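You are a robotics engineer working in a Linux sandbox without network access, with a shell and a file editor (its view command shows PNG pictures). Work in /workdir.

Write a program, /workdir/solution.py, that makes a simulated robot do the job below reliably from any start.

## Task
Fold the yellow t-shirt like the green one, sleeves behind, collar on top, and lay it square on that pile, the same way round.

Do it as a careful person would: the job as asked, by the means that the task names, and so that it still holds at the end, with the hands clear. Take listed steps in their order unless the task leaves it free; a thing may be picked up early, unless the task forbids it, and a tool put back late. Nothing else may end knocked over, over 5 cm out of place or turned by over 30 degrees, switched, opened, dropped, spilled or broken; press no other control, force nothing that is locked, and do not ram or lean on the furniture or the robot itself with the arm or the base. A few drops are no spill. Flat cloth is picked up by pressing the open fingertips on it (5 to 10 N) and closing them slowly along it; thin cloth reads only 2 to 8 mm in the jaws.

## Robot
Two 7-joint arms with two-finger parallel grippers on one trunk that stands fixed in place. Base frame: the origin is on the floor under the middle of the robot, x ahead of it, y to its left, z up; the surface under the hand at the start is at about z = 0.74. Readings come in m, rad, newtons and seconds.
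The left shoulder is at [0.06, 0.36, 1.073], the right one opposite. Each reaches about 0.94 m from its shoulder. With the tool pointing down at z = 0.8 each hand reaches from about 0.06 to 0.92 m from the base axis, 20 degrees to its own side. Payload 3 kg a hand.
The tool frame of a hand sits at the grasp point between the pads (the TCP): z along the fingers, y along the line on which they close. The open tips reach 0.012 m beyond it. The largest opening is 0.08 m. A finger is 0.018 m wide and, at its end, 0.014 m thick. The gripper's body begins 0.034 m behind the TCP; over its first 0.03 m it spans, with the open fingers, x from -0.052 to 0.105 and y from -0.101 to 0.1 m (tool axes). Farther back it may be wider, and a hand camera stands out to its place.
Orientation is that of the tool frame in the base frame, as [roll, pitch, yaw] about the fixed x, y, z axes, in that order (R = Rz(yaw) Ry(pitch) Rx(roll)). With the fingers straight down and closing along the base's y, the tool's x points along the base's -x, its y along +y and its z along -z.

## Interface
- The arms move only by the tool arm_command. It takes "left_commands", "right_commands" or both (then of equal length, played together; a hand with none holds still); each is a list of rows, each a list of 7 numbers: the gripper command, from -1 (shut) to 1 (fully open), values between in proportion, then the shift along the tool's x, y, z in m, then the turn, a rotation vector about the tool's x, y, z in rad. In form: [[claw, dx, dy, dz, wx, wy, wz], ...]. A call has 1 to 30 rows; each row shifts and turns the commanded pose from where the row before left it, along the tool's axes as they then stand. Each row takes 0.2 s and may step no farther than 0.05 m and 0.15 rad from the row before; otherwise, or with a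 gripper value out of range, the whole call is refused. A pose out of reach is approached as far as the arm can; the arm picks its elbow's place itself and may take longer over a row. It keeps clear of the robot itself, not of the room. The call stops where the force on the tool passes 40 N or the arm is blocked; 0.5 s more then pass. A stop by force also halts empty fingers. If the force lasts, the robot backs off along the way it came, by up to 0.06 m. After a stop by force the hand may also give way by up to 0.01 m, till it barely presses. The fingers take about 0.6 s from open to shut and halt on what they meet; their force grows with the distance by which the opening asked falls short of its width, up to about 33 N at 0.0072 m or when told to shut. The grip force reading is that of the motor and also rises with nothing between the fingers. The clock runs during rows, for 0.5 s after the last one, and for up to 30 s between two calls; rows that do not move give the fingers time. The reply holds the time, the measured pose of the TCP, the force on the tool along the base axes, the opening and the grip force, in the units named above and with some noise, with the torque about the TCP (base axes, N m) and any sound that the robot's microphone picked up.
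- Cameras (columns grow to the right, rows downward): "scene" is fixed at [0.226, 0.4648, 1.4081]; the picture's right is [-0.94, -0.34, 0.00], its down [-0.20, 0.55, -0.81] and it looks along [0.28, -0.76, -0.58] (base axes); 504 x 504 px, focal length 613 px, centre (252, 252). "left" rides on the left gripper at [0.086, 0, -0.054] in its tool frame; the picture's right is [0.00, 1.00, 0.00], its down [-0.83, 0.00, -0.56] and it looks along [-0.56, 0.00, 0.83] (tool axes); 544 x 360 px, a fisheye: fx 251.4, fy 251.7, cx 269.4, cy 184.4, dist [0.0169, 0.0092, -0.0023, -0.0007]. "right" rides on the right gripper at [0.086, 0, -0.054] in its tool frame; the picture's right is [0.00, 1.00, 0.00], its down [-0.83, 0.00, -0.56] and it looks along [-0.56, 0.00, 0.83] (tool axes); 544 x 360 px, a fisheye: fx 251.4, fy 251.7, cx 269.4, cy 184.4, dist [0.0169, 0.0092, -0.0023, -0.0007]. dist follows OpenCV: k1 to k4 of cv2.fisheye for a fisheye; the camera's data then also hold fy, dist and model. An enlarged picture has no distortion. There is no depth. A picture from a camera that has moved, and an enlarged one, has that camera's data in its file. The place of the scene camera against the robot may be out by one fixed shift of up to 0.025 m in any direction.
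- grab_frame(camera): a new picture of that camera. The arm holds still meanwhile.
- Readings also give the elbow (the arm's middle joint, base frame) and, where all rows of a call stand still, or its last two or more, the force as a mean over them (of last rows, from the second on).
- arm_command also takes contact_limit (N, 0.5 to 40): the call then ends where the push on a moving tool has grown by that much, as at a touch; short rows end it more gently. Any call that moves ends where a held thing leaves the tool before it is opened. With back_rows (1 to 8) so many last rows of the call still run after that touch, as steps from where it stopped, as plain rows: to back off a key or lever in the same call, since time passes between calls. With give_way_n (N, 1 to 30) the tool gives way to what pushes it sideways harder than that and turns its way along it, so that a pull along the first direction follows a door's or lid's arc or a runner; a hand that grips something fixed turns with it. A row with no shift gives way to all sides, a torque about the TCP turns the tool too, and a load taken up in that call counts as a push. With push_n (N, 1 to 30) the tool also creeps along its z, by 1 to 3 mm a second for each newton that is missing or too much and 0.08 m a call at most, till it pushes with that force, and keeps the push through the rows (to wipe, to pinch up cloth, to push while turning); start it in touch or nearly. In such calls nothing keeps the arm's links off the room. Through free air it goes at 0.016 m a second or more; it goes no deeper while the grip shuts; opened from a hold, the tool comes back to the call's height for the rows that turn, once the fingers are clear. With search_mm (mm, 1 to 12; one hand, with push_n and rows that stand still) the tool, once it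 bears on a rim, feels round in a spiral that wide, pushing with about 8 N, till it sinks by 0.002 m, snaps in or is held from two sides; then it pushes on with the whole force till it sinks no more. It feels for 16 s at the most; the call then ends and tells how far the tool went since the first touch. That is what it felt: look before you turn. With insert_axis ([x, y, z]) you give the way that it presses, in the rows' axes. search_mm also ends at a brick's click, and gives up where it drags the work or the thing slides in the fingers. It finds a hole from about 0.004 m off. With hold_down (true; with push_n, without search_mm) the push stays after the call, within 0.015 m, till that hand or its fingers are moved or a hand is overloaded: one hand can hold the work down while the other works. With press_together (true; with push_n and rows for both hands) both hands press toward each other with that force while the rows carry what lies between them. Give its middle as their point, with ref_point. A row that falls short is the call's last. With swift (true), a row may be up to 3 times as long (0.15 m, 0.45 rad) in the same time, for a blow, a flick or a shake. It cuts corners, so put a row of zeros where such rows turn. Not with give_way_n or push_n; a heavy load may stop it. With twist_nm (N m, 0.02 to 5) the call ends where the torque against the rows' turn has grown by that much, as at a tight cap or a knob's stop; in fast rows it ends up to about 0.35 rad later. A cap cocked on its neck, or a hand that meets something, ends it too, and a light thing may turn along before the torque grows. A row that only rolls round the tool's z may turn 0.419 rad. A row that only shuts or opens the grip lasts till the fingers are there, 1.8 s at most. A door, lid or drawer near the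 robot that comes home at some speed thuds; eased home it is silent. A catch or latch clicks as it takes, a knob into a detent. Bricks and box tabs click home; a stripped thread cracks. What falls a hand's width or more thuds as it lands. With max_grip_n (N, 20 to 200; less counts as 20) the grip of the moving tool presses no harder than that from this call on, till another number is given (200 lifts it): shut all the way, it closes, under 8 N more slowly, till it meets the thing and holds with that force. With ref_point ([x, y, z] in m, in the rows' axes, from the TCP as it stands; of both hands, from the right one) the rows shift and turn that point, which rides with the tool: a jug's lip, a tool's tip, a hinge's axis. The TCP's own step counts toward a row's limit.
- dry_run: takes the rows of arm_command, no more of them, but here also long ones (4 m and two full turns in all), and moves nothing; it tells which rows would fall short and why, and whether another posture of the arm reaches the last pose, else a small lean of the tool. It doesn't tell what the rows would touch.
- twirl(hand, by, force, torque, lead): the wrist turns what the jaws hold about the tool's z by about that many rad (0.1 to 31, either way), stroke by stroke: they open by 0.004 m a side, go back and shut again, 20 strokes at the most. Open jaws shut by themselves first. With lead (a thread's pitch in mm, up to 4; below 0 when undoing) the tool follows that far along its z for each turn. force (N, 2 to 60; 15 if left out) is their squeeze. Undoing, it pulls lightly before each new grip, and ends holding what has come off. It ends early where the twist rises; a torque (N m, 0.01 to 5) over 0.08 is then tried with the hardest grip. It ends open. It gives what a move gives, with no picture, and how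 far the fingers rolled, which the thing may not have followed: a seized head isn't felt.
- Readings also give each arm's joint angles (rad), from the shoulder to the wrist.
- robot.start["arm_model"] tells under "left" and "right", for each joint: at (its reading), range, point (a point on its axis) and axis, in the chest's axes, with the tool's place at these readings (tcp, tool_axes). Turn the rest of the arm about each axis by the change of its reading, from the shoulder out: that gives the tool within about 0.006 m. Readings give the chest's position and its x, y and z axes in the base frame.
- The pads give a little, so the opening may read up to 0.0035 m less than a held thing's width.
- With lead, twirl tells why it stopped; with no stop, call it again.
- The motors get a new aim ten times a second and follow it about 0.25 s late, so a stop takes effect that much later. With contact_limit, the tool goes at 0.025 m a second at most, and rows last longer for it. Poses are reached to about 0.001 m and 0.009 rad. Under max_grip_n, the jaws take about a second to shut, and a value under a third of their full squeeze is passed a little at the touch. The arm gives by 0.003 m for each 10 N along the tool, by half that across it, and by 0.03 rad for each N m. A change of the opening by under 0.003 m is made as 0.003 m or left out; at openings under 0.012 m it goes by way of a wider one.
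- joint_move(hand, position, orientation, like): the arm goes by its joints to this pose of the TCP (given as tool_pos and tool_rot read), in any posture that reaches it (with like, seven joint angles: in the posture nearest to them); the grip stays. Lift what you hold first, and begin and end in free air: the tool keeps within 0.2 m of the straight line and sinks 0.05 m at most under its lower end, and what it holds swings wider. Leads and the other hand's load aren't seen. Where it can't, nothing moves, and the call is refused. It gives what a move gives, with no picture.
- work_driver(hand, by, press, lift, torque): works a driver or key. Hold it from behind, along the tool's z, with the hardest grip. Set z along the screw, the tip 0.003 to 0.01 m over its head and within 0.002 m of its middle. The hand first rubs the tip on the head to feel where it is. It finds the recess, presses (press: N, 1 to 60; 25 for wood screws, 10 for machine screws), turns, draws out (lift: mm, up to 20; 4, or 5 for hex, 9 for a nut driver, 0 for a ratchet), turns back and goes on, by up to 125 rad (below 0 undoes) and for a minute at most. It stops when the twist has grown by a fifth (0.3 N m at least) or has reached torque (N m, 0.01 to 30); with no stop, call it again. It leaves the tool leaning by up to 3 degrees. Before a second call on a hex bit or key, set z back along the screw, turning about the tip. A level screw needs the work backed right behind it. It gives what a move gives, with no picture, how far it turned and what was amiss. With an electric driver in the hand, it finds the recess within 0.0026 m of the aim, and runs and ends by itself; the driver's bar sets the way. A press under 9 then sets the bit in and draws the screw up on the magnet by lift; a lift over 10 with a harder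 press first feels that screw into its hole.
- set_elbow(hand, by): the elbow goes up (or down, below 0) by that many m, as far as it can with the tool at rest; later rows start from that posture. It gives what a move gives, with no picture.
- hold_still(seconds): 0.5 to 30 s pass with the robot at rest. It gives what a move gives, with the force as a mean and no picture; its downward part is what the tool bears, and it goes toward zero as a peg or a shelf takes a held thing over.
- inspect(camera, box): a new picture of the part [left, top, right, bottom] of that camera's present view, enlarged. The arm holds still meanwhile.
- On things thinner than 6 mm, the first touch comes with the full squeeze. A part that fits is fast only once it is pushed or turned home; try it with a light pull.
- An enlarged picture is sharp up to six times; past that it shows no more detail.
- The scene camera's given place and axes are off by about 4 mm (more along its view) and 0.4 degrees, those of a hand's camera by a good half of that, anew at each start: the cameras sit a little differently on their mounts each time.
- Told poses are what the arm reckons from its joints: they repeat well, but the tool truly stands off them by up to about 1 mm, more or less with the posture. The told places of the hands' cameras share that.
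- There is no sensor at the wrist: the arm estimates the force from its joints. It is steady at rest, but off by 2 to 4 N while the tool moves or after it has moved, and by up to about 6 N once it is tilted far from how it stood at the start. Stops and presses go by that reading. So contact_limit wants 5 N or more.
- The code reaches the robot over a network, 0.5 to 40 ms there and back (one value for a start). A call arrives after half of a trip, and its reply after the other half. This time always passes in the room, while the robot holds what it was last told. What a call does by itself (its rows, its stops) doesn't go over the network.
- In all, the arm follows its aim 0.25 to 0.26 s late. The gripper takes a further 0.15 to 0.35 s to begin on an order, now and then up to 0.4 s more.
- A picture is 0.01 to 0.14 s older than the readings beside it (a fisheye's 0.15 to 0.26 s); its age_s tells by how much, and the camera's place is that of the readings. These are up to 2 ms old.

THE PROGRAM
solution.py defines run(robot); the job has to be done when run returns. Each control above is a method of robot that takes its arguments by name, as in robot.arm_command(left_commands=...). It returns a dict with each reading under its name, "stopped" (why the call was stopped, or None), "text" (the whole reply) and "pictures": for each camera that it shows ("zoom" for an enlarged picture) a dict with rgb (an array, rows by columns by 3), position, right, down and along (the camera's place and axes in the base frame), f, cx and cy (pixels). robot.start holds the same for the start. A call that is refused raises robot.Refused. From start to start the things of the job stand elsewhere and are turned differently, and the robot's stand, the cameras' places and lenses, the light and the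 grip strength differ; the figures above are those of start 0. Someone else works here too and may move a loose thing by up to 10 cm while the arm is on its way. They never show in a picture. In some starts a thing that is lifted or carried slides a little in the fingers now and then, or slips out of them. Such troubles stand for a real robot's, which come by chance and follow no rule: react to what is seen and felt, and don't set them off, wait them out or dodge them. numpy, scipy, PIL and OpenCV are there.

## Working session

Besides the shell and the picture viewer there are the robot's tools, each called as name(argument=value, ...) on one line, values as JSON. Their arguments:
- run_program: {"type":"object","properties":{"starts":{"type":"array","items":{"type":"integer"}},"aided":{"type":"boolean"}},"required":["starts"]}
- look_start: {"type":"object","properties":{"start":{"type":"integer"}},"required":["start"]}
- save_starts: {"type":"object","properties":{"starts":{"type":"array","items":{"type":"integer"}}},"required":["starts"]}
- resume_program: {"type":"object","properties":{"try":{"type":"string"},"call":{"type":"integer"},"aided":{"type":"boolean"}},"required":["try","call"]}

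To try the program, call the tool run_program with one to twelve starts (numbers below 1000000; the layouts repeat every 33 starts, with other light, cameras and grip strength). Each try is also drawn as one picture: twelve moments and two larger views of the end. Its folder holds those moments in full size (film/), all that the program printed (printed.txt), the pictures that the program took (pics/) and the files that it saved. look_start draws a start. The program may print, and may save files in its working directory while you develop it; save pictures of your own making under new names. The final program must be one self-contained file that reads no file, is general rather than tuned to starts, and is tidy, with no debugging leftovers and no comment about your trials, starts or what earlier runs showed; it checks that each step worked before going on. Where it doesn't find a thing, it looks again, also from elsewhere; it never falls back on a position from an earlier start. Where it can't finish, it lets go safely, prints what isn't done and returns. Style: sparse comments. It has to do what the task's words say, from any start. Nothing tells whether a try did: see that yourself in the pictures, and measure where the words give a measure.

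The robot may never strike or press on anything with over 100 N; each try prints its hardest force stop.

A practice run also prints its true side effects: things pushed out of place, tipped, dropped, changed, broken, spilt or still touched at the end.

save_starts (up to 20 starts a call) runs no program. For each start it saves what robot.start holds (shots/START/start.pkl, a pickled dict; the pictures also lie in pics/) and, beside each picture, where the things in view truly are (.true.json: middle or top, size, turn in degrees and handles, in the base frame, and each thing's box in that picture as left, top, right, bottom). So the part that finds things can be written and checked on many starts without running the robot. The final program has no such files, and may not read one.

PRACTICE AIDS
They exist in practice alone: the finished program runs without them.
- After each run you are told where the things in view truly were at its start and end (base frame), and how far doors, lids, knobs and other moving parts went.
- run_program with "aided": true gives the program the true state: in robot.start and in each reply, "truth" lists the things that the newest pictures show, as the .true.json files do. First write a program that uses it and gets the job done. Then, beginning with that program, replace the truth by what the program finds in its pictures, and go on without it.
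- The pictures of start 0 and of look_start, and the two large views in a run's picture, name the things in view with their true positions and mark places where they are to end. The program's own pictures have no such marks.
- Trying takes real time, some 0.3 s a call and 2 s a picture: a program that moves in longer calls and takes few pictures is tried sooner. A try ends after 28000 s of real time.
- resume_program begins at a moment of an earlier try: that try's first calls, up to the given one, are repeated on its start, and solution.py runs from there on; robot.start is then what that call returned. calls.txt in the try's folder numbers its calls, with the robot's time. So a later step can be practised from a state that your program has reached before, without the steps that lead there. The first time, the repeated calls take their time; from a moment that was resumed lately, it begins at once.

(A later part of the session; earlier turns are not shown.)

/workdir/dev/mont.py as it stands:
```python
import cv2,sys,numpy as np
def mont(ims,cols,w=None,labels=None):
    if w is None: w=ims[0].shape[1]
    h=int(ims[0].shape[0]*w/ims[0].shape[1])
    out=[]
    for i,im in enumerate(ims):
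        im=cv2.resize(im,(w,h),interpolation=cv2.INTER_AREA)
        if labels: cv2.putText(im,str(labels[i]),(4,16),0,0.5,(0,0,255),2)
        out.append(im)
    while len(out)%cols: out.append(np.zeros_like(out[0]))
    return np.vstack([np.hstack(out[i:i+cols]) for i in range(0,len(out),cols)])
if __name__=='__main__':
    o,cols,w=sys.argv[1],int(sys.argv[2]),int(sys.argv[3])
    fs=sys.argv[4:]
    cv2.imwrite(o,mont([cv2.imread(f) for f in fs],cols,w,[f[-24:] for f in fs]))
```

View /workdir/dev/m1.png

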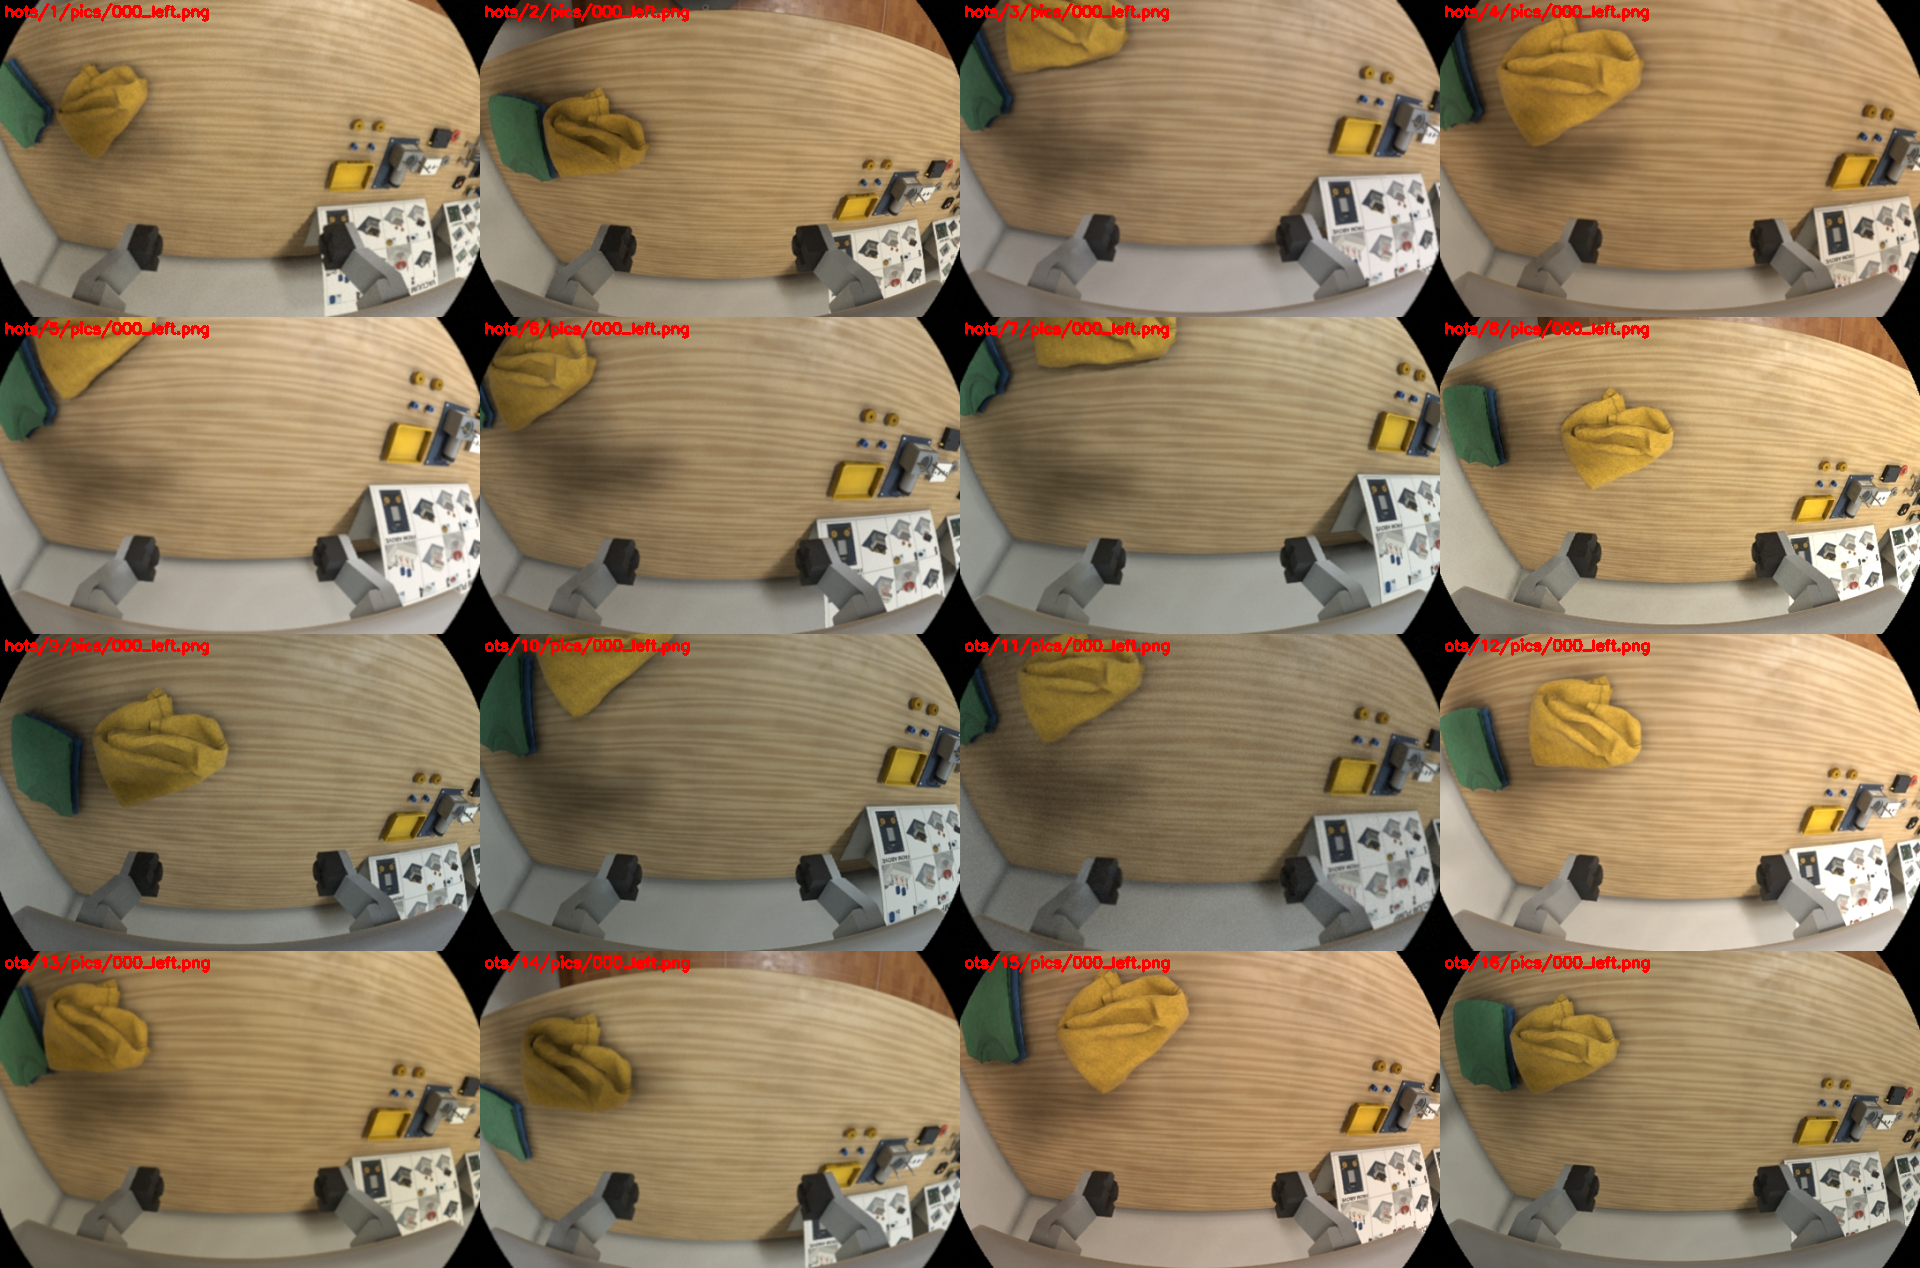

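```bash
cd /workdir; cat > dev/base.py <<'E'
import time, pickle, os
import cv2
import numpy as np
from scipy.spatial.transform import Rotation as Rot

HANDS = ("left", "right")
TABLE = 0.74
CAM_AT = np.array([0.086, 0.0, -0.054])
CAM_TILT = 0.597
DOWN = np.diag([-1.0, 1.0, -1.0])


def unit(v):
    v = np.asarray(v, float)
    return v / (np.linalg.norm(v) + 1e-12)


def turn(axis, angle):
    return Rot.from_rotvec(unit(axis) * angle).as_matrix()


def down(yaw=0.0, pitch=0.0, roll=0.0):
    return turn([0, 0, 1], yaw) @ turn([0, 1, 0], pitch) @ turn([1, 0, 0], roll) @ DOWN


def project(pic, pts):
    d = np.asarray(pts, float) - pic["position"]
    x, y, z = d @ pic["right"], d @ pic["down"], d @ pic["along"]
    if pic.get("model") == "fisheye":
        r = np.hypot(x, y) + 1e-12
        t = np.arctan2(r, z)
        k = pic["dist"]
        s = t * (1 + k[0] * t**2 + k[1] * t**4 + k[2] * t**6 + k[3] * t**8) / r
        s = np.where(t < 1.08, s, 1e6)
    else:
        s = np.where(z > 1e-3, 1 / np.maximum(z, 1e-3), 1e6)
    return np.stack([pic["cx"] + pic["f"] * x * s, pic["cy"] + pic.get("fy", pic["f"]) * y * s], -1)


def rays(pic, uv):
    uv = np.asarray(uv, float)
    x = (uv[..., 0] - pic["cx"]) / pic["f"]
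    y = (uv[..., 1] - pic["cy"]) / pic.get("fy", pic["f"])
    z = np.ones_like(x)
    if pic.get("model") == "fisheye":
        r = np.hypot(x, y) + 1e-12
        t, k = r.copy(), pic["dist"]
        for _ in range(6):
            t = r / (1 + k[0] * t**2 + k[1] * t**4 + k[2] * t**6 + k[3] * t**8)
        x, y, z = x / r * np.sin(t), y / r * np.sin(t), np.cos(t)
    d = x[..., None] * pic["right"] + y[..., None] * pic["down"] + z[..., None] * pic["along"]
    return d / np.linalg.norm(d, axis=-1, keepdims=True)


class Rig:
    def __init__(self, robot):
        self.robot = robot
        self.now = robot.start
        self.claw = {h: (1.0 if self.now[h + "_width"] > 0.02 else -1.0) for h in HANDS}
        self.n = 0
        self.t0 = time.time()

    def pos(self, h):
        return np.array(self.now[h + "_tool_pos"], float)

    def rot(self, h):
        return Rot.from_euler("xyz", self.now[h + "_tool_rot"]).as_matrix()

    def call(self, name, **kw):
        r = getattr(self.robot, name)(**kw)
        if "left_tool_pos" in r:
            self.now = r
        return r

    def log(self, tag=""):
        r = self.now
        s = f"{tag} t={r['clock']:.1f} wall={time.time()-self.t0:.0f} stop={r['stopped']}"
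        for h in HANDS:
            s += f" | {h[0]} {np.round(self.pos(h),3)} F{r[h+'_force']} w{r[h+'_width']} g{r[h+'_grasp_force']}"
        print(s)
        for t in r.get("truth", []) or []:
            if "yellow" in t["name"]:
                print("    truth", t.get("own_corners"), "neck", t.get("neck"), "open", t.get("lies_open"))

    def play(self, paths, **kw):
        n = max(len(p) for p in paths.values())
        rows = {}
        for h, path in paths.items():
            p, R = self.pos(h), self.rot(h)
            rows[h] = []
            for q, S, c in list(path) + [path[-1]] * (n - len(path)):
                rows[h].append([float(c), *map(float, R.T @ (q - p)), *map(float, Rot.from_matrix(R.T @ S).as_rotvec())])
                p, R = q, S
            self.claw[h] = path[-1][2]
        for i in range(0, n, 30):
            r = self.call("arm_command", **{h + "_commands": v[i:i + 30] for h, v in rows.items()}, **kw)
            if r["stopped"]:
                break
        return r

    def route(self, legs, step=0.045, spin=0.14, **kw):
        """legs: list of {hand: (position, rotation, claw)}; None keeps a value."""
        hands = [h for h in HANDS if any(h in leg for leg in legs)]
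        at = {h: (self.pos(h), self.rot(h), self.claw[h]) for h in hands}
        paths = {h: [] for h in hands}
        for leg in legs:
            goal, n = {}, leg.get("rows", 1)
            for h in hands:
                g = tuple(leg.get(h, ())) + (None,) * 3
                goal[h] = tuple(a if b is None else (np.asarray(b, float) if i < 2 else b) for i, (a, b) in enumerate(zip(at[h], g)))
                n = max(n, np.linalg.norm(goal[h][0] - at[h][0]) / leg.get("step", step), Rot.from_matrix(at[h][1].T @ goal[h][1]).magnitude() / spin)
            n = int(np.ceil(n))
            for h in hands:
                (p, R, c), (q, S, d) = at[h], goal[h]
                w = Rot.from_matrix(R.T @ S).as_rotvec()
                for s in np.arange(1, n + 1) / n:
                    paths[h].append((p + s * (q - p), R @ Rot.from_rotvec(s * w).as_matrix(), c + s * (d - c) if leg.get("ease") else d))
            at = goal
        return self.play(paths, **kw)

    def go(self, left=None, right=None, rows=1, **kw):
        leg = {h: g for h, g in (("left", left), ("right", right)) if g is not None}
        return self.route([dict(leg, rows=rows)], **kw)

    def keep(self, pic, tag, r):
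        self.n += 1
        d = dict(pic)
        d["truth"] = r.get("truth")
        d["state"] = {k: v for k, v in self.now.items() if k not in ("pictures", "text", "truth", "arm_model", "scene", "left", "right")}
        pickle.dump(d, open(f"v{self.n:03d}_{tag}.pkl", "wb"))
        return pic

    def shot(self, cam, tag=""):
        r = self.robot.grab_frame(camera=cam)
        return self.keep(r["pictures"][cam], tag + cam, r)

    def zoom(self, cam, box, tag=""):
        r = self.robot.inspect(camera=cam, box=[int(b) for b in box])
        return self.keep(r["pictures"]["zoom"], tag + cam + "z", r)


def eye(at, target, yaw=0.0):
    """Tool pose that puts the hand camera at a place, looking at a target."""
    along = unit(np.asarray(target, float) - at)
    side = np.array([-np.sin(yaw), np.cos(yaw), 0.0])
    y = unit(side - along * (side @ along))
    dn = np.cross(along, y)
    c, s = np.cos(CAM_TILT), np.sin(CAM_TILT)
    R = np.column_stack([-c * dn - s * along, y, -s * dn + c * along])
    return np.asarray(at, float) - R @ CAM_AT, R
E
cat > dev/e1.py <<'E'

def run(robot):
    g = Rig(robot)
    print(robot.start.keys())
    T = {t["name"]: t for t in robot.start["truth"]}
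    c = np.array(T["yellow t-shirt"]["centre"]); P = np.array(T["folded green t-shirt"]["centre"])
    r = g.go(left=eye([0.55, 0.2, 1.35], [0.6, 0.2, 0.74]), right=eye([P[0], P[1], 1.15], P))
    print(r["text"], r.keys(), r["pictures"].keys())
    g.log("look")
    g.shot("left"); g.shot("right")
    z = g.zoom("right", [170, 80, 370, 280]); print({k: (v if k != "rgb" else v.shape) for k, v in z.items()})
    z = g.zoom("left", [0, 0, 544, 360]); print({k: (v if k != "rgb" else v.shape) for k, v in z.items()})
    z = g.zoom("left", [100, 0, 460, 360]); print({k: (v if k != "rgb" else v.shape) for k, v in z.items()})
    g.log("pics")
    g.go(left=([0.45, 0.35, 1.1], down()), right=([c[0], c[1], 0.9], down()))
    g.log("above")
    g.go(right=([c[0], c[1], 0.76], down()), contact_limit=8)
    g.log("down")
    r = g.go(right=(None, None, -1), rows=6)
    g.log("shut")
    g.go(right=([0.55, 0.0, 1.35], down()))
    g.log("up")
    g.go(left=eye([0.5, 0.45, 1.1], [0.55, 0.0, 1.05], yaw=-np.pi/2))
    g.log("look")
    g.shot("left"); g.shot("scene"); g.shot("right")
    z = g.zoom("left", [100, 0, 460, 360])
E
cat dev/base.py dev/e1.py > solution.py
```

```text
(no output)
```

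run_program(starts=[4], aided=true)

```text
start 4: the program ran to its end; ended at 21 s after 15 calls; force stops 0; side effects: small tee is still touched; picture: runs/003_start4/film.png
truly, at the start (base frame, m): yellow t-shirt middle [0.592, -0.043, 0.77], its own corners (two of the hem, then the upper outer ends) [[0.556, -0.036, 0.741], [0.558, 0.023, 0.742], [0.544, -0.017, 0.763], [0.626, -0.038, 0.741]], the middle of its top edge [0.617, 0.025, 0.743], 21% lying open; folded green t-shirt middle [0.534, -0.328, 0.771], turned -87.0 degrees; folded blue t-shirt middle [0.545, -0.323, 0.75], turned -90.0 degrees
truly, at the end (base frame, m): yellow t-shirt middle [0.563, -0.002, 1.286], its own corners (two of the hem, then the upper outer ends) [[0.512, 0.0, 1.127], [0.52, 0.029, 1.265], [0.503, 0.017, 1.301], [0.599, 0.02, 1.231]], the middle of its top edge [0.588, 0.012, 1.277], 12% lying open
002 ,  0.0012, -1.    ]), 'f': 611.8, 'cx': 270.0, 'cy': 285.0, 'age_s': 0.22, 'rgb': (544, 544, 3)}
{'position': array([0.5483, 0.1994, 1.3499]), 'right': array([0.0039, 1.    , 0.0033]), 'down': array([ 0.9963, -0.0042,  0.0861]), 'along': array([ 0.0861,  0.003 , -0.9963]), 'f': 126.8, 'cx': 271.8, 'cy': 271.8, 'age_s': 0.205, 'rgb': (544, 544, 3)}
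{'position': array([0.548 , 0.1994, 1.3501]), 'right': array([0.0039, 1.    , 0.0034]), 'down': array([ 0.9962, -0.0043,  0.0865]), 'along': array([ 0.0865,  0.0031, -0.9962]), 'f': 244.5, 'cx': 247.6, 'cy': 282.1, 'age_s': 0.201, 'rgb': (544, 544, 3)}
pics t=2.6 wall=8 stop=None | l [0.598 0.2   1.261] F[-1.6, -0.6, -1.4] w0.0799 g0.0 | r [ 0.575 -0.329  1.057] F[-1.7, 1.2, 0.3] w0.0799 g0.1
    truth [[0.556, -0.036, 0.741], [0.558, 0.023, 0.742], [0.544, -0.017, 0.763], [0.626, -0.038, 0.741]] neck [0.617, 0.025, 0.743] open 0.21
above t=5.2 wall=11 stop=None | l [0.448 0.35  1.101] F[-0.7, -0.1, -1.3] w0.0799 g0.0 | r [ 0.592 -0.042  0.9  ] F[-0.9, 0.1, -0.6] w0.0799 g0.1
    truth [[0.556, -0.036, 0.741], [0.558, 0.023, 0.742], [0.544, -0.017, 0.763], [0.626, -0.038, 0.741]] neck [0.617, 0.025, 0.743] open 0.21
down t=11.3 wall=47 stop=stopped in row 4 (right hand): the force on the tool changed by as much as was asked; the commanded pose now lies on the row's line, as far along as the tool got | l [0.449 0.349 1.101] F[-1.2, 1.3, -1.1] w0.0799 g0.1 | r [ 0.592 -0.042  0.773] F[0.0, 0.9, 5.1] w0.0799 g0.0
    truth [[0.556, -0.035, 0.741], [0.557, 0.022, 0.743], [0.545, -0.017, 0.76], [0.628, -0.039, 0.741]] neck [0.616, 0.029, 0.741] open 0.21
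shut t=15.1 wall=90 stop=None | l [0.449 0.349 1.101] F[-1.5, 1.0, -1.6] w0.0799 g0.0 | r [ 0.592 -0.042  0.773] F[-1.1, -1.2, 5.6] w0.012 g30.5
    truth [[0.552, -0.031, 0.741], [0.561, 0.02, 0.744], [0.545, -0.015, 0.758], [0.631, -0.039, 0.741]] neck [0.628, 0.018, 0.741] open 0.18
up t=18.3 wall=122 stop=None | l [0.449 0.349 1.101] F[-3.1, 0.7, 0.1] w0.0799 g0.0 | r [ 5.52e-01 -1.00e-03  1.35e+00] F[-0.8, 1.1, -2.4] w0.0115 g29.5
    truth [[0.51, 0.001, 1.129], [0.519, 0.028, 1.266], [0.503, 0.017, 1.302], [0.598, 0.02, 1.232]] neck [0.587, 0.012, 1.277] open 0.12
look t=21.3 wall=148 stop=None | l [0.51  0.354 1.13 ] F[-0.8, -1.2, -3.1] w0.0799 g0.1 | r [ 5.520e-01 -1.000e-03  1.349e+00] F[0.8, -1.1, -1.4] w0.0115 g30.0
    truth [[0.512, 0.001, 1.127], [0.519, 0.029, 1.266], [0.503, 0.017, 1.302], [0.599, 0.02, 1.23]] neck [0.587, 0.012, 1.277] open 0.12
```

```bash
cd /workdir; ls -R | grep -v 000_ | tail -60
```

```text
./shots/32/pics:

./shots/33:
pics
start.pkl

./shots/33/pics:

./shots/34:
pics
start.pkl

./shots/34/pics:

./shots/4:
pics
start.pkl

./shots/4/pics:

./shots/5:
pics
start.pkl

./shots/5/pics:

./shots/6:
pics
start.pkl

./shots/6/pics:

./shots/66:
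pics
start.pkl

./shots/66/pics:

./shots/7:
pics
start.pkl

./shots/7/pics:

./shots/8:
pics
start.pkl

./shots/8/pics:

./shots/9:
pics
start.pkl

./shots/9/pics:

./start0:
pics

./start0/pics:
```

```bash
cd /workdir; ls -R runs; cat runs/003_start4/calls.txt; head -c 3000 runs/003_start4/printed.txt
```

```text
runs:
003_start4

runs/003_start4:
calls.txt
film
film.png
pics
printed.txt
solution.py
v001_left.pkl
v002_right.pkl
v003_rightz.pkl
v004_leftz.pkl
v005_leftz.pkl
v006_left.pkl
v007_scene.pkl
v008_right.pkl
v009_leftz.pkl

runs/003_start4/film:
00_0s.png
01_0s.png
02_5s.png
03_5s.png
04_11s.png
05_11s.png
06_18s.png
07_18s.png
08_21s.png
09_21s.png
10_21s.png
11_21s.png

runs/003_start4/pics:
000_left.json
000_left.png
000_right.json
000_right.png
000_scene.json
000_scene.png
002_left.json
002_left.png
003_right.json
003_right.png
004_zoom.json
004_zoom.png
005_zoom.json
005_zoom.png
006_zoom.json
006_zoom.png
015_left.json
015_left.png
016_scene.json
016_scene.png
017_right.json
017_right.png
018_zoom.json
018_zoom.png
1 2.6 s arm_command
2 2.6 s grab_frame
3 2.6 s grab_frame
4 2.6 s inspect
5 2.7 s inspect
6 2.7 s inspect
7 5.2 s arm_command
8 11.3 s arm_command
9 15.1 s arm_command
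10 18.3 s arm_command
11 21.3 s arm_command
12 21.3 s grab_frame
13 21.3 s grab_frame
14 21.3 s grab_frame
15 21.3 s inspect
dict_keys(['stopped', 'text', 'clock', 'left_tool_pos', 'left_tool_rot', 'left_force', 'left_wrist_torque', 'left_width', 'left_grasp_force', 'left_joint angles', 'left_elbow', 'right_tool_pos', 'right_tool_rot', 'right_force', 'right_wrist_torque', 'right_width', 'right_grasp_force', 'right_joint angles', 'right_elbow', 'chest position', 'chest axes', 'truth', 'pictures', 'arm_model'])
clock: 2.6
left_tool_pos: [0.5975, 0.1997, 1.2607]
left_tool_rot: [3.138, -0.512, 3.14]
left_force: [-1.6, -0.6, -1.4]
left_wrist_torque: [0.12, -0.09, -0.22]
left_width: 0.0799
left_grasp_force: 0.0
left_joint angles: [0.202, 0.534, 0.058, 0.775, 0.126, 2.327, 0.321]
left_elbow: [0.286, 0.309, 1.303]
right_tool_pos: [0.5746, -0.3288, 1.0571]
right_tool_rot: [3.14, -0.595, 3.141]
right_force: [-1.7, 1.2, 0.3]
right_wrist_torque: [-0.12, -0.18, -0.07]
right_width: 0.0799
right_grasp_force: 0.1
right_joint angles: [0.037, 0.302, 0.014, 1.667, 0.026, 1.768, 0.049]
right_elbow: [0.2321, -0.3531, 1.35]
left joints allow a turn about the tool's z of: [4.189, -1.745]
right joints allow a turn about the tool's z of: [2.094, -3.84]
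chest position: [0.0001, 0.0001, 1.0731]
chest axes: [[1.0, 0.0001, -0.0001], [-0.0001, 1.0, 0.0], [0.0001, 0.0, 1.0]] dict_keys(['stopped', 'text', 'clock', 'left_tool_pos', 'left_tool_rot', 'left_force', 'left_wrist_torque', 'left_width', 'left_grasp_force', 'left_joint angles', 'left_elbow', 'right_tool_pos', 'right_tool_rot', 'right_force', 'right_wrist_torque', 'right_width', 'right_grasp_force', 'right_joint angles', 'right_elbow', "left joints allow a turn about the tool's z of", "right joints allow a turn about the tool's z of", 'chest position', 'chest axes', 'truth', 'pictures']) dict_keys([])
look t=2.6 wall=3 stop=None | l [0.598 0.2   1.261] F[-1.6, -0.6, -1.4] w0.0799 g0.0 | r [ 0.575 -0.329  1.057] F[-1.7, 1.2, 0.3] w0.0799 g0.1
    truth [[0.556, -0.036, 0.741], [0.558, 0.023, 0.742], [0.544, -0.017, 0.763], [0.626, -0.038, 0.741]] neck [0.617, 0.025, 0.743] open 0.21
{'position': array([ 0.535 , -0.3295,  1.1517]), 'right': array([8.0e-04, 1.0e+00, 1.2e-03]), 'down': array([ 1.e+00, -8.e-04,  2.e-03]), 'along': array([ 0.002 ,  0.0012, -1.    ]), 'f': 611.8, 'cx': 270.0, 'cy': 285.0, 'age_s': 0.22, 'rgb': (544, 544, 3)}
{'position': array([0.5483, 0.1994, 1.3499]), 'right': array([0.0039, 1.    , 0.0033]), 'down': array([ 0.9963, -0.0042,  0.0861]), 'along': array([ 0.0861,  0.003 , -0.9963]), 'f': 126.8, 'cx': 271.8, 'cy': 271.8, 'age_s': 0.205, 'rgb': (544, 544, 3)}
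{'position': array([0.548 , 0.1994, 1.3501]), 'right': array([0.0039, 1.    , 0.0034]), 'down': array([ 0.9962, -0.0043,  0.0865]), 'along': array([ 0.0865,  0.0031, -0.9962]), 'f': 244.5, 'cx': 247.6, 'cy': 282.1, 'age_s': 0.201, 'rgb': (544, 544, 3)}
pics t=2.6 wall=8 stop=None | l [0.598 0.2   1.261] F[-1.6, -0.6, -1.4] w0.0799 g0.0 | r [ 0.575 -0.329  1.057] F[-1.7, 1.2, 0.3] w0.0799 g0.1
    truth [[0.556, -0.036, 0.741], [0.558, 0.023, 0.742], [0.544, -0.017,
```

View /workdir/runs/003_start4/film.png

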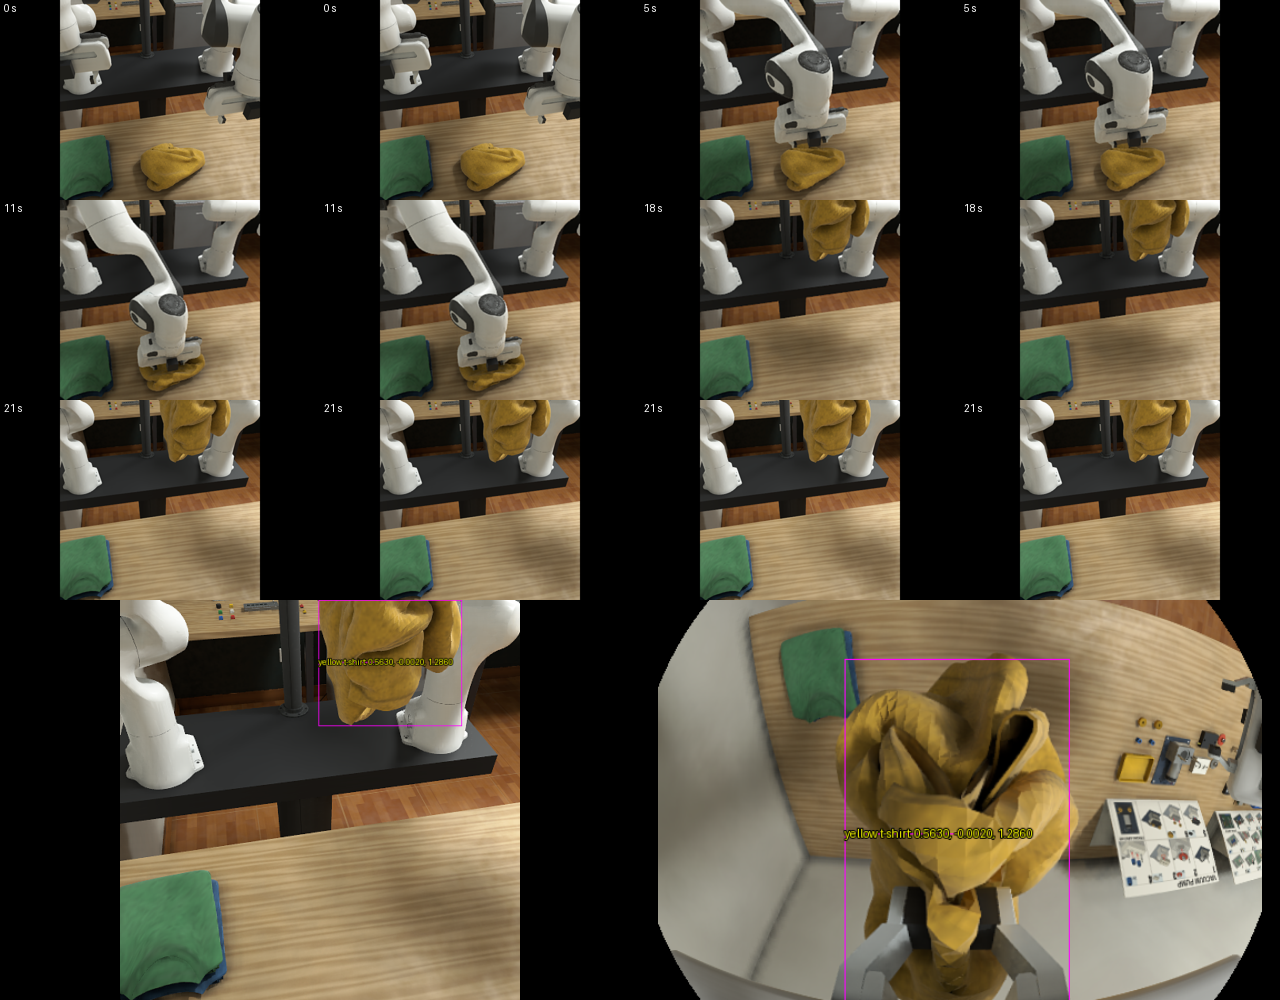

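```bash
cd /workdir; R=runs/003_start4/pics; python3 -c "
import cv2,numpy as np
R='$R/'
a=[cv2.imread(R+f) for f in ['004_zoom.png','005_zoom.png','006_zoom.png']]
b=[cv2.copyMakeBorder(cv2.imread(R+f),92,92,0,0,0) for f in ['002_left.png','015_left.png']]+[cv2.imread(R+'018_zoom.png')]
cv2.imwrite('dev/m1.png',np.vstack([np.hstack(a),np.hstack(b)]))"
```

```text
(no output)
```

View /workdir/dev/m1.png

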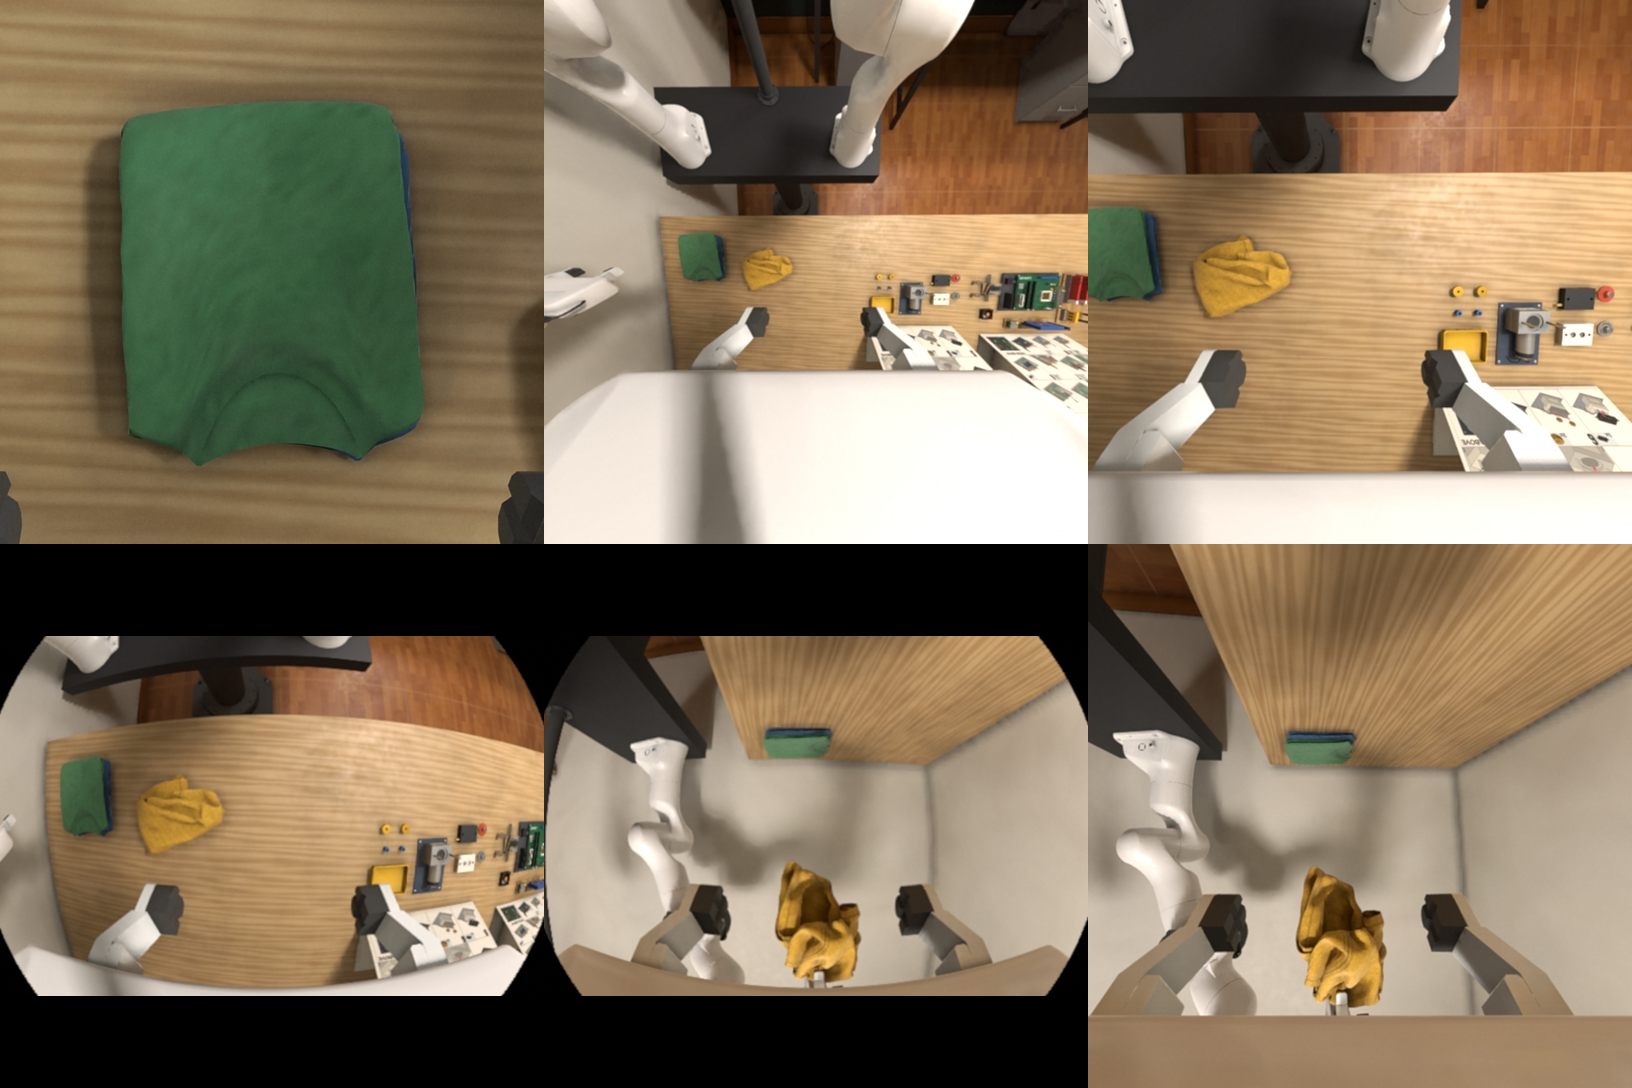

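```bash
cd /workdir; which gcc g++ cc clang tcc; python3 -m pip list 2>/dev/null | head -30; cat > dev/tools.py <<'E'
import sys; sys.path.insert(0,'/workdir/dev')
from base import *
from mont import mont
import glob
def ortho(pic,x0=0.1,x1=1.2,y0=-0.7,y1=0.8,res=0.002,z=0.74):
    X,Y=np.meshgrid(np.arange(x1,x0,-res),np.arange(y1,y0,-res),indexing='ij')
    uv=project(pic,np.stack([X,Y,np.full_like(X,z)],-1)).astype(np.float32)
    return cv2.remap(pic['rgb'],uv[...,0].clip(-9,9999),uv[...,1].clip(-9,9999),cv2.INTER_LINEAR)
def grid(im,x1=1.2,y1=0.8,res=0.002):
    im=im.copy()
    for x in np.arange(0,1.3,0.1):
        r=int(round((x1-x)/res)); cv2.line(im,(0,r),(im.shape[1],r),(255,255,255) if abs(x-0.5)>0.01 else (255,0,0),1)
    for y in np.arange(-0.8,0.9,0.1):
        c=int(round((y1-y)/res)); cv2.line(im,(c,0),(c,im.shape[0]),(255,255,255) if abs(y)>0.01 else (255,0,0),1)
    return im
def save(f,im): cv2.imwrite(f,im[...,::-1])
def load(f): return pickle.load(open(f,'rb'))
E
python3 -c "
from dev.tools import *
ims=[]
for i in [0,1,2,6,8,9,14,17,18,21,25,26,28,31,32]:
    d=load(f'shots/{i}/start.pkl')['pictures']
    a,b,c=[ortho(d[k],res=0.004) for k in ['left','right','scene']]
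    a[a.sum(2)==0]=c[a.sum(2)==0]
    a[a.sum(2)==0]=b[a.sum(2)==0]
    ims.append(grid(a,res=0.004))
save('dev/m1.png',mont(ims,5,labels=[0,1,2,6,8,9,14,17,18,21,25,26,28,31,32]))
"
```

```text
which: no gcc in (/usr/local/sbin:/usr/local/bin:/usr/sbin:/usr/bin:/sbin:/bin)
which: no g++ in (/usr/local/sbin:/usr/local/bin:/usr/sbin:/usr/bin:/sbin:/bin)
which: no cc in (/usr/local/sbin:/usr/local/bin:/usr/sbin:/usr/bin:/sbin:/bin)
which: no clang in (/usr/local/sbin:/usr/local/bin:/usr/sbin:/usr/bin:/sbin:/bin)
which: no tcc in (/usr/local/sbin:/usr/local/bin:/usr/sbin:/usr/bin:/sbin:/bin)
```

View /workdir/dev/m1.png

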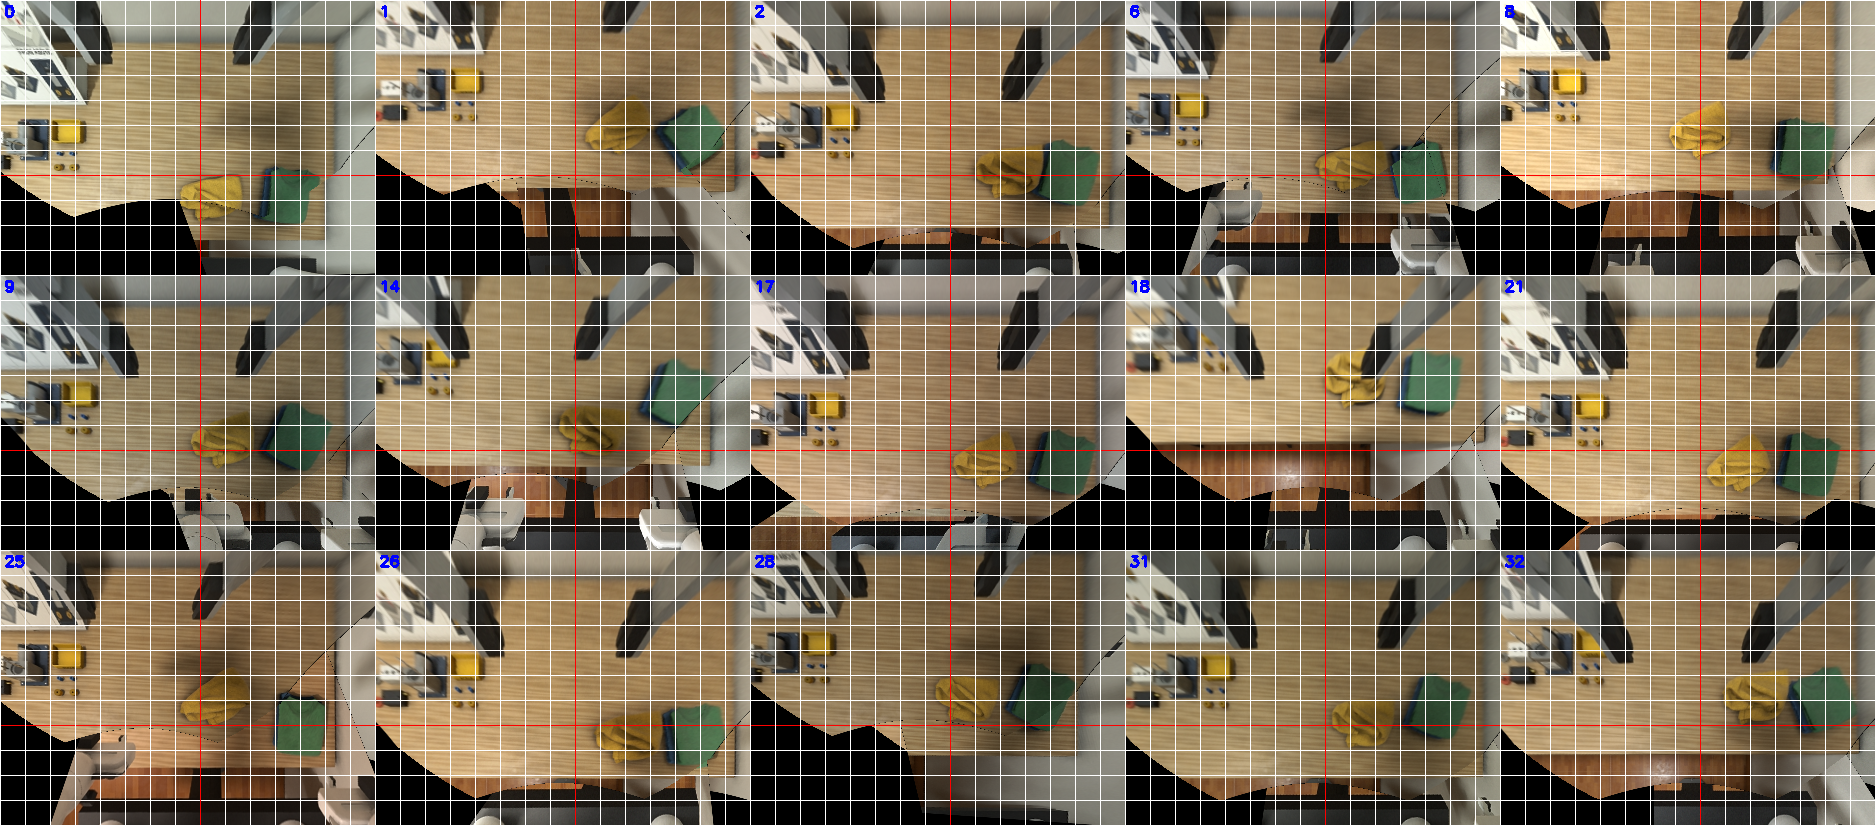

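```bash
cd /workdir; cat >> dev/base.py <<'E'


RES = 0.002
X0, X1, Y0, Y1 = 0.1, 1.2, -0.7, 0.8


def to_px(p):
    p = np.asarray(p, float)
    return np.stack([(Y1 - p[..., 1]) / RES, (X1 - p[..., 0]) / RES], -1)


def to_xy(uv):
    uv = np.asarray(uv, float)
    return np.stack([X1 - uv[..., 1] * RES, Y1 - uv[..., 0] * RES], -1)


def top_view(pic, z=TABLE):
    X, Y = np.meshgrid(np.arange(X1, X0, -RES), np.arange(Y1, Y0, -RES), indexing="ij")
    uv = project(pic, np.stack([X, Y, np.full_like(X, z)], -1)).clip(-9, 9999).astype(np.float32)
    return cv2.remap(pic["rgb"], uv[..., 0], uv[..., 1], cv2.INTER_LINEAR)


def yellow_mask(rgb):
    f = cv2.GaussianBlur(rgb.astype(np.float32), (0, 0), 0.8) + 2
    r, g, b = f[..., 0], f[..., 1], f[..., 2]
    m = ((b < 0.36 * np.sqrt(r * g)) & (g > 0.62 * r) & (g < 1.0 * r) & (r > 25)).astype(np.uint8)
    m = cv2.morphologyEx(m, cv2.MORPH_OPEN, np.ones((3, 3), np.uint8))
    n, lab, st, _ = cv2.connectedComponentsWithStats(m)
    if n < 2:
        return m
    return (lab == 1 + np.argmax(st[1:, 4])).astype(np.uint8)


def mask_xy(m):
    v, u = np.nonzero(m)
    return to_xy(np.stack([u, v], -1))


def fold_yaw(a, centre=0.0):
    return (a - centre + np.pi / 2) % np.pi - np.pi / 2 + centre


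def claw_of(width):
    return width / 0.04 - 1


def pinch(g, spots, opening=0.06, force=7, tag="pinch"):
    """spots: {hand: (xy, rotation, top z)}"""
    c = claw_of(opening)
    g.route([{h: ([*p, z + 0.06], R, c) for h, (p, R, z) in spots.items()},
             dict({h: ([*p, z + 0.014], R, c) for h, (p, R, z) in spots.items()}, rows=2)])
    g.log(tag + " near")
    rows = [[c, 0, 0, 0, 0, 0, 0]] * 3 + [[float(k), 0, 0, 0, 0, 0, 0] for k in np.linspace(c, -1, 7)[1:]]
    g.call("arm_command", **{h + "_commands": rows for h in spots}, push_n=force)
    for h in spots:
        g.claw[h] = -1.0
    g.log(tag + " shut")
E
cat > dev/e2.py <<'E'

def survey(g, h, x, y, tag):
    pic = g.shot(h, tag)
    z = g.zoom(h, [110, 0, 430, 320], tag)
    return mask_xy(yellow_mask(top_view(pic, TABLE + 0.01)))


def shake(g, h, n=2):
    p = g.pos(h)
    legs = []
    for i in range(n):
        legs += [{h: (p - [0, 0, 0.1],)}, {h: (p,)}]
    g.route(legs, step=0.14, swift=True)


def run(robot):
    g = Rig(robot)
    T = {t["name"]: t for t in robot.start["truth"]}
    c = np.array(T["yellow t-shirt"]["centre"])
    var = {592: 0, 543: 1, 530: 2, 604: 3}[int(round(c[0] * 1000))]
    X = 0.52
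    g.go(left=([0.4, 0.4, 1.1], down()), right=eye([c[0], c[1], 1.2], c + [0.1, 0, 0]))
    P = survey(g, "right", 0, 0, "heap")
    m = P.mean(0)
    d = [[-1, 0], [1, -0.3], [0, 1], [0, 0]][var]
    if var < 3:
        tip = P[np.argmax(P @ d)]
        u = unit(tip - m)
        spot = tip - 0.025 * u
        yaw = fold_yaw(np.arctan2(u[1], u[0]))
        z = 0.765
    else:
        spot, yaw, z = c[:2], 0.0, 0.80
    g.go(right=([0.45, -0.35, 1.05], down()), left=([spot[0], spot[1] + 0.1, 1.0], down(yaw)))
    pinch(g, {"left": (spot, down(yaw), z)}, force=4 if var == 3 else 7)
    g.route([{"left": ([*spot, 0.9],)}, {"left": ([X, 0.05, 1.33], down(0, -0.5)), "right": eye([X - 0.05, -0.4, 1.1], [X, 0.05, 0.95], yaw=np.pi / 2)}])
    g.log("up")
    g.zoom("right", [110, 0, 430, 320], "hang")
    shake(g, "left")
    g.log("shaken")
    g.zoom("right", [110, 0, 430, 320], "hang")
    g.route([{"left": ([X, -0.1, 1.25], down(0, -0.3)), "right": ([0.45, -0.4, 1.15], down())}, {"left": ([X, 0.36, 0.79], down())},
             {"left": ([X, 0.38, 0.79], down()), "right": eye([X, 0.0, 1.3], [X + 0.12, 0.0, 0.74])}])
    g.log("laid")
    P = survey(g, "right", 0, 0, "laid")
    hand = g.pos("left")[:2]
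    tip = P[np.argmax(np.linalg.norm(P - hand, axis=1) * (P[:, 1] < hand[1]))]
    u = unit(tip - P[np.linalg.norm(P - tip, axis=1) < 0.05].mean(0))
    spot = tip - 0.025 * u
    yaw = fold_yaw(np.arctan2(u[1], u[0]), 0.5)
    print("tip", tip, u)
    g.route([{"left": (None, None, 1), "rows": 3}, {"left": ([X, 0.42, 0.95],), "right": ([*spot, 0.95], down(yaw))}])
    pinch(g, {"right": (spot, down(yaw), 0.75)})
    g.route([{"right": ([spot[0], spot[1] + 0.1, 0.95],)}, {"right": ([X, 0.05, 1.42], down(0, -0.8)), "left": eye([X - 0.05, 0.55, 1.15], [X, 0.05, 1.0], yaw=-np.pi / 2)}])
    g.log("up")
    g.zoom("left", [110, 0, 430, 320], "hang")
    shake(g, "right")
    g.log("shaken")
    g.zoom("left", [110, 0, 430, 320], "hang")
E
cat dev/base.py dev/e2.py > solution.py; python3 -c "
from dev.tools import *
p=load('runs/003_start4/v001_left.pkl')
P=mask_xy(yellow_mask(top_view(p))); print(P.mean(0),len(P))
"
```

```text
[ 0.58505882 -0.04388599] 6596
```

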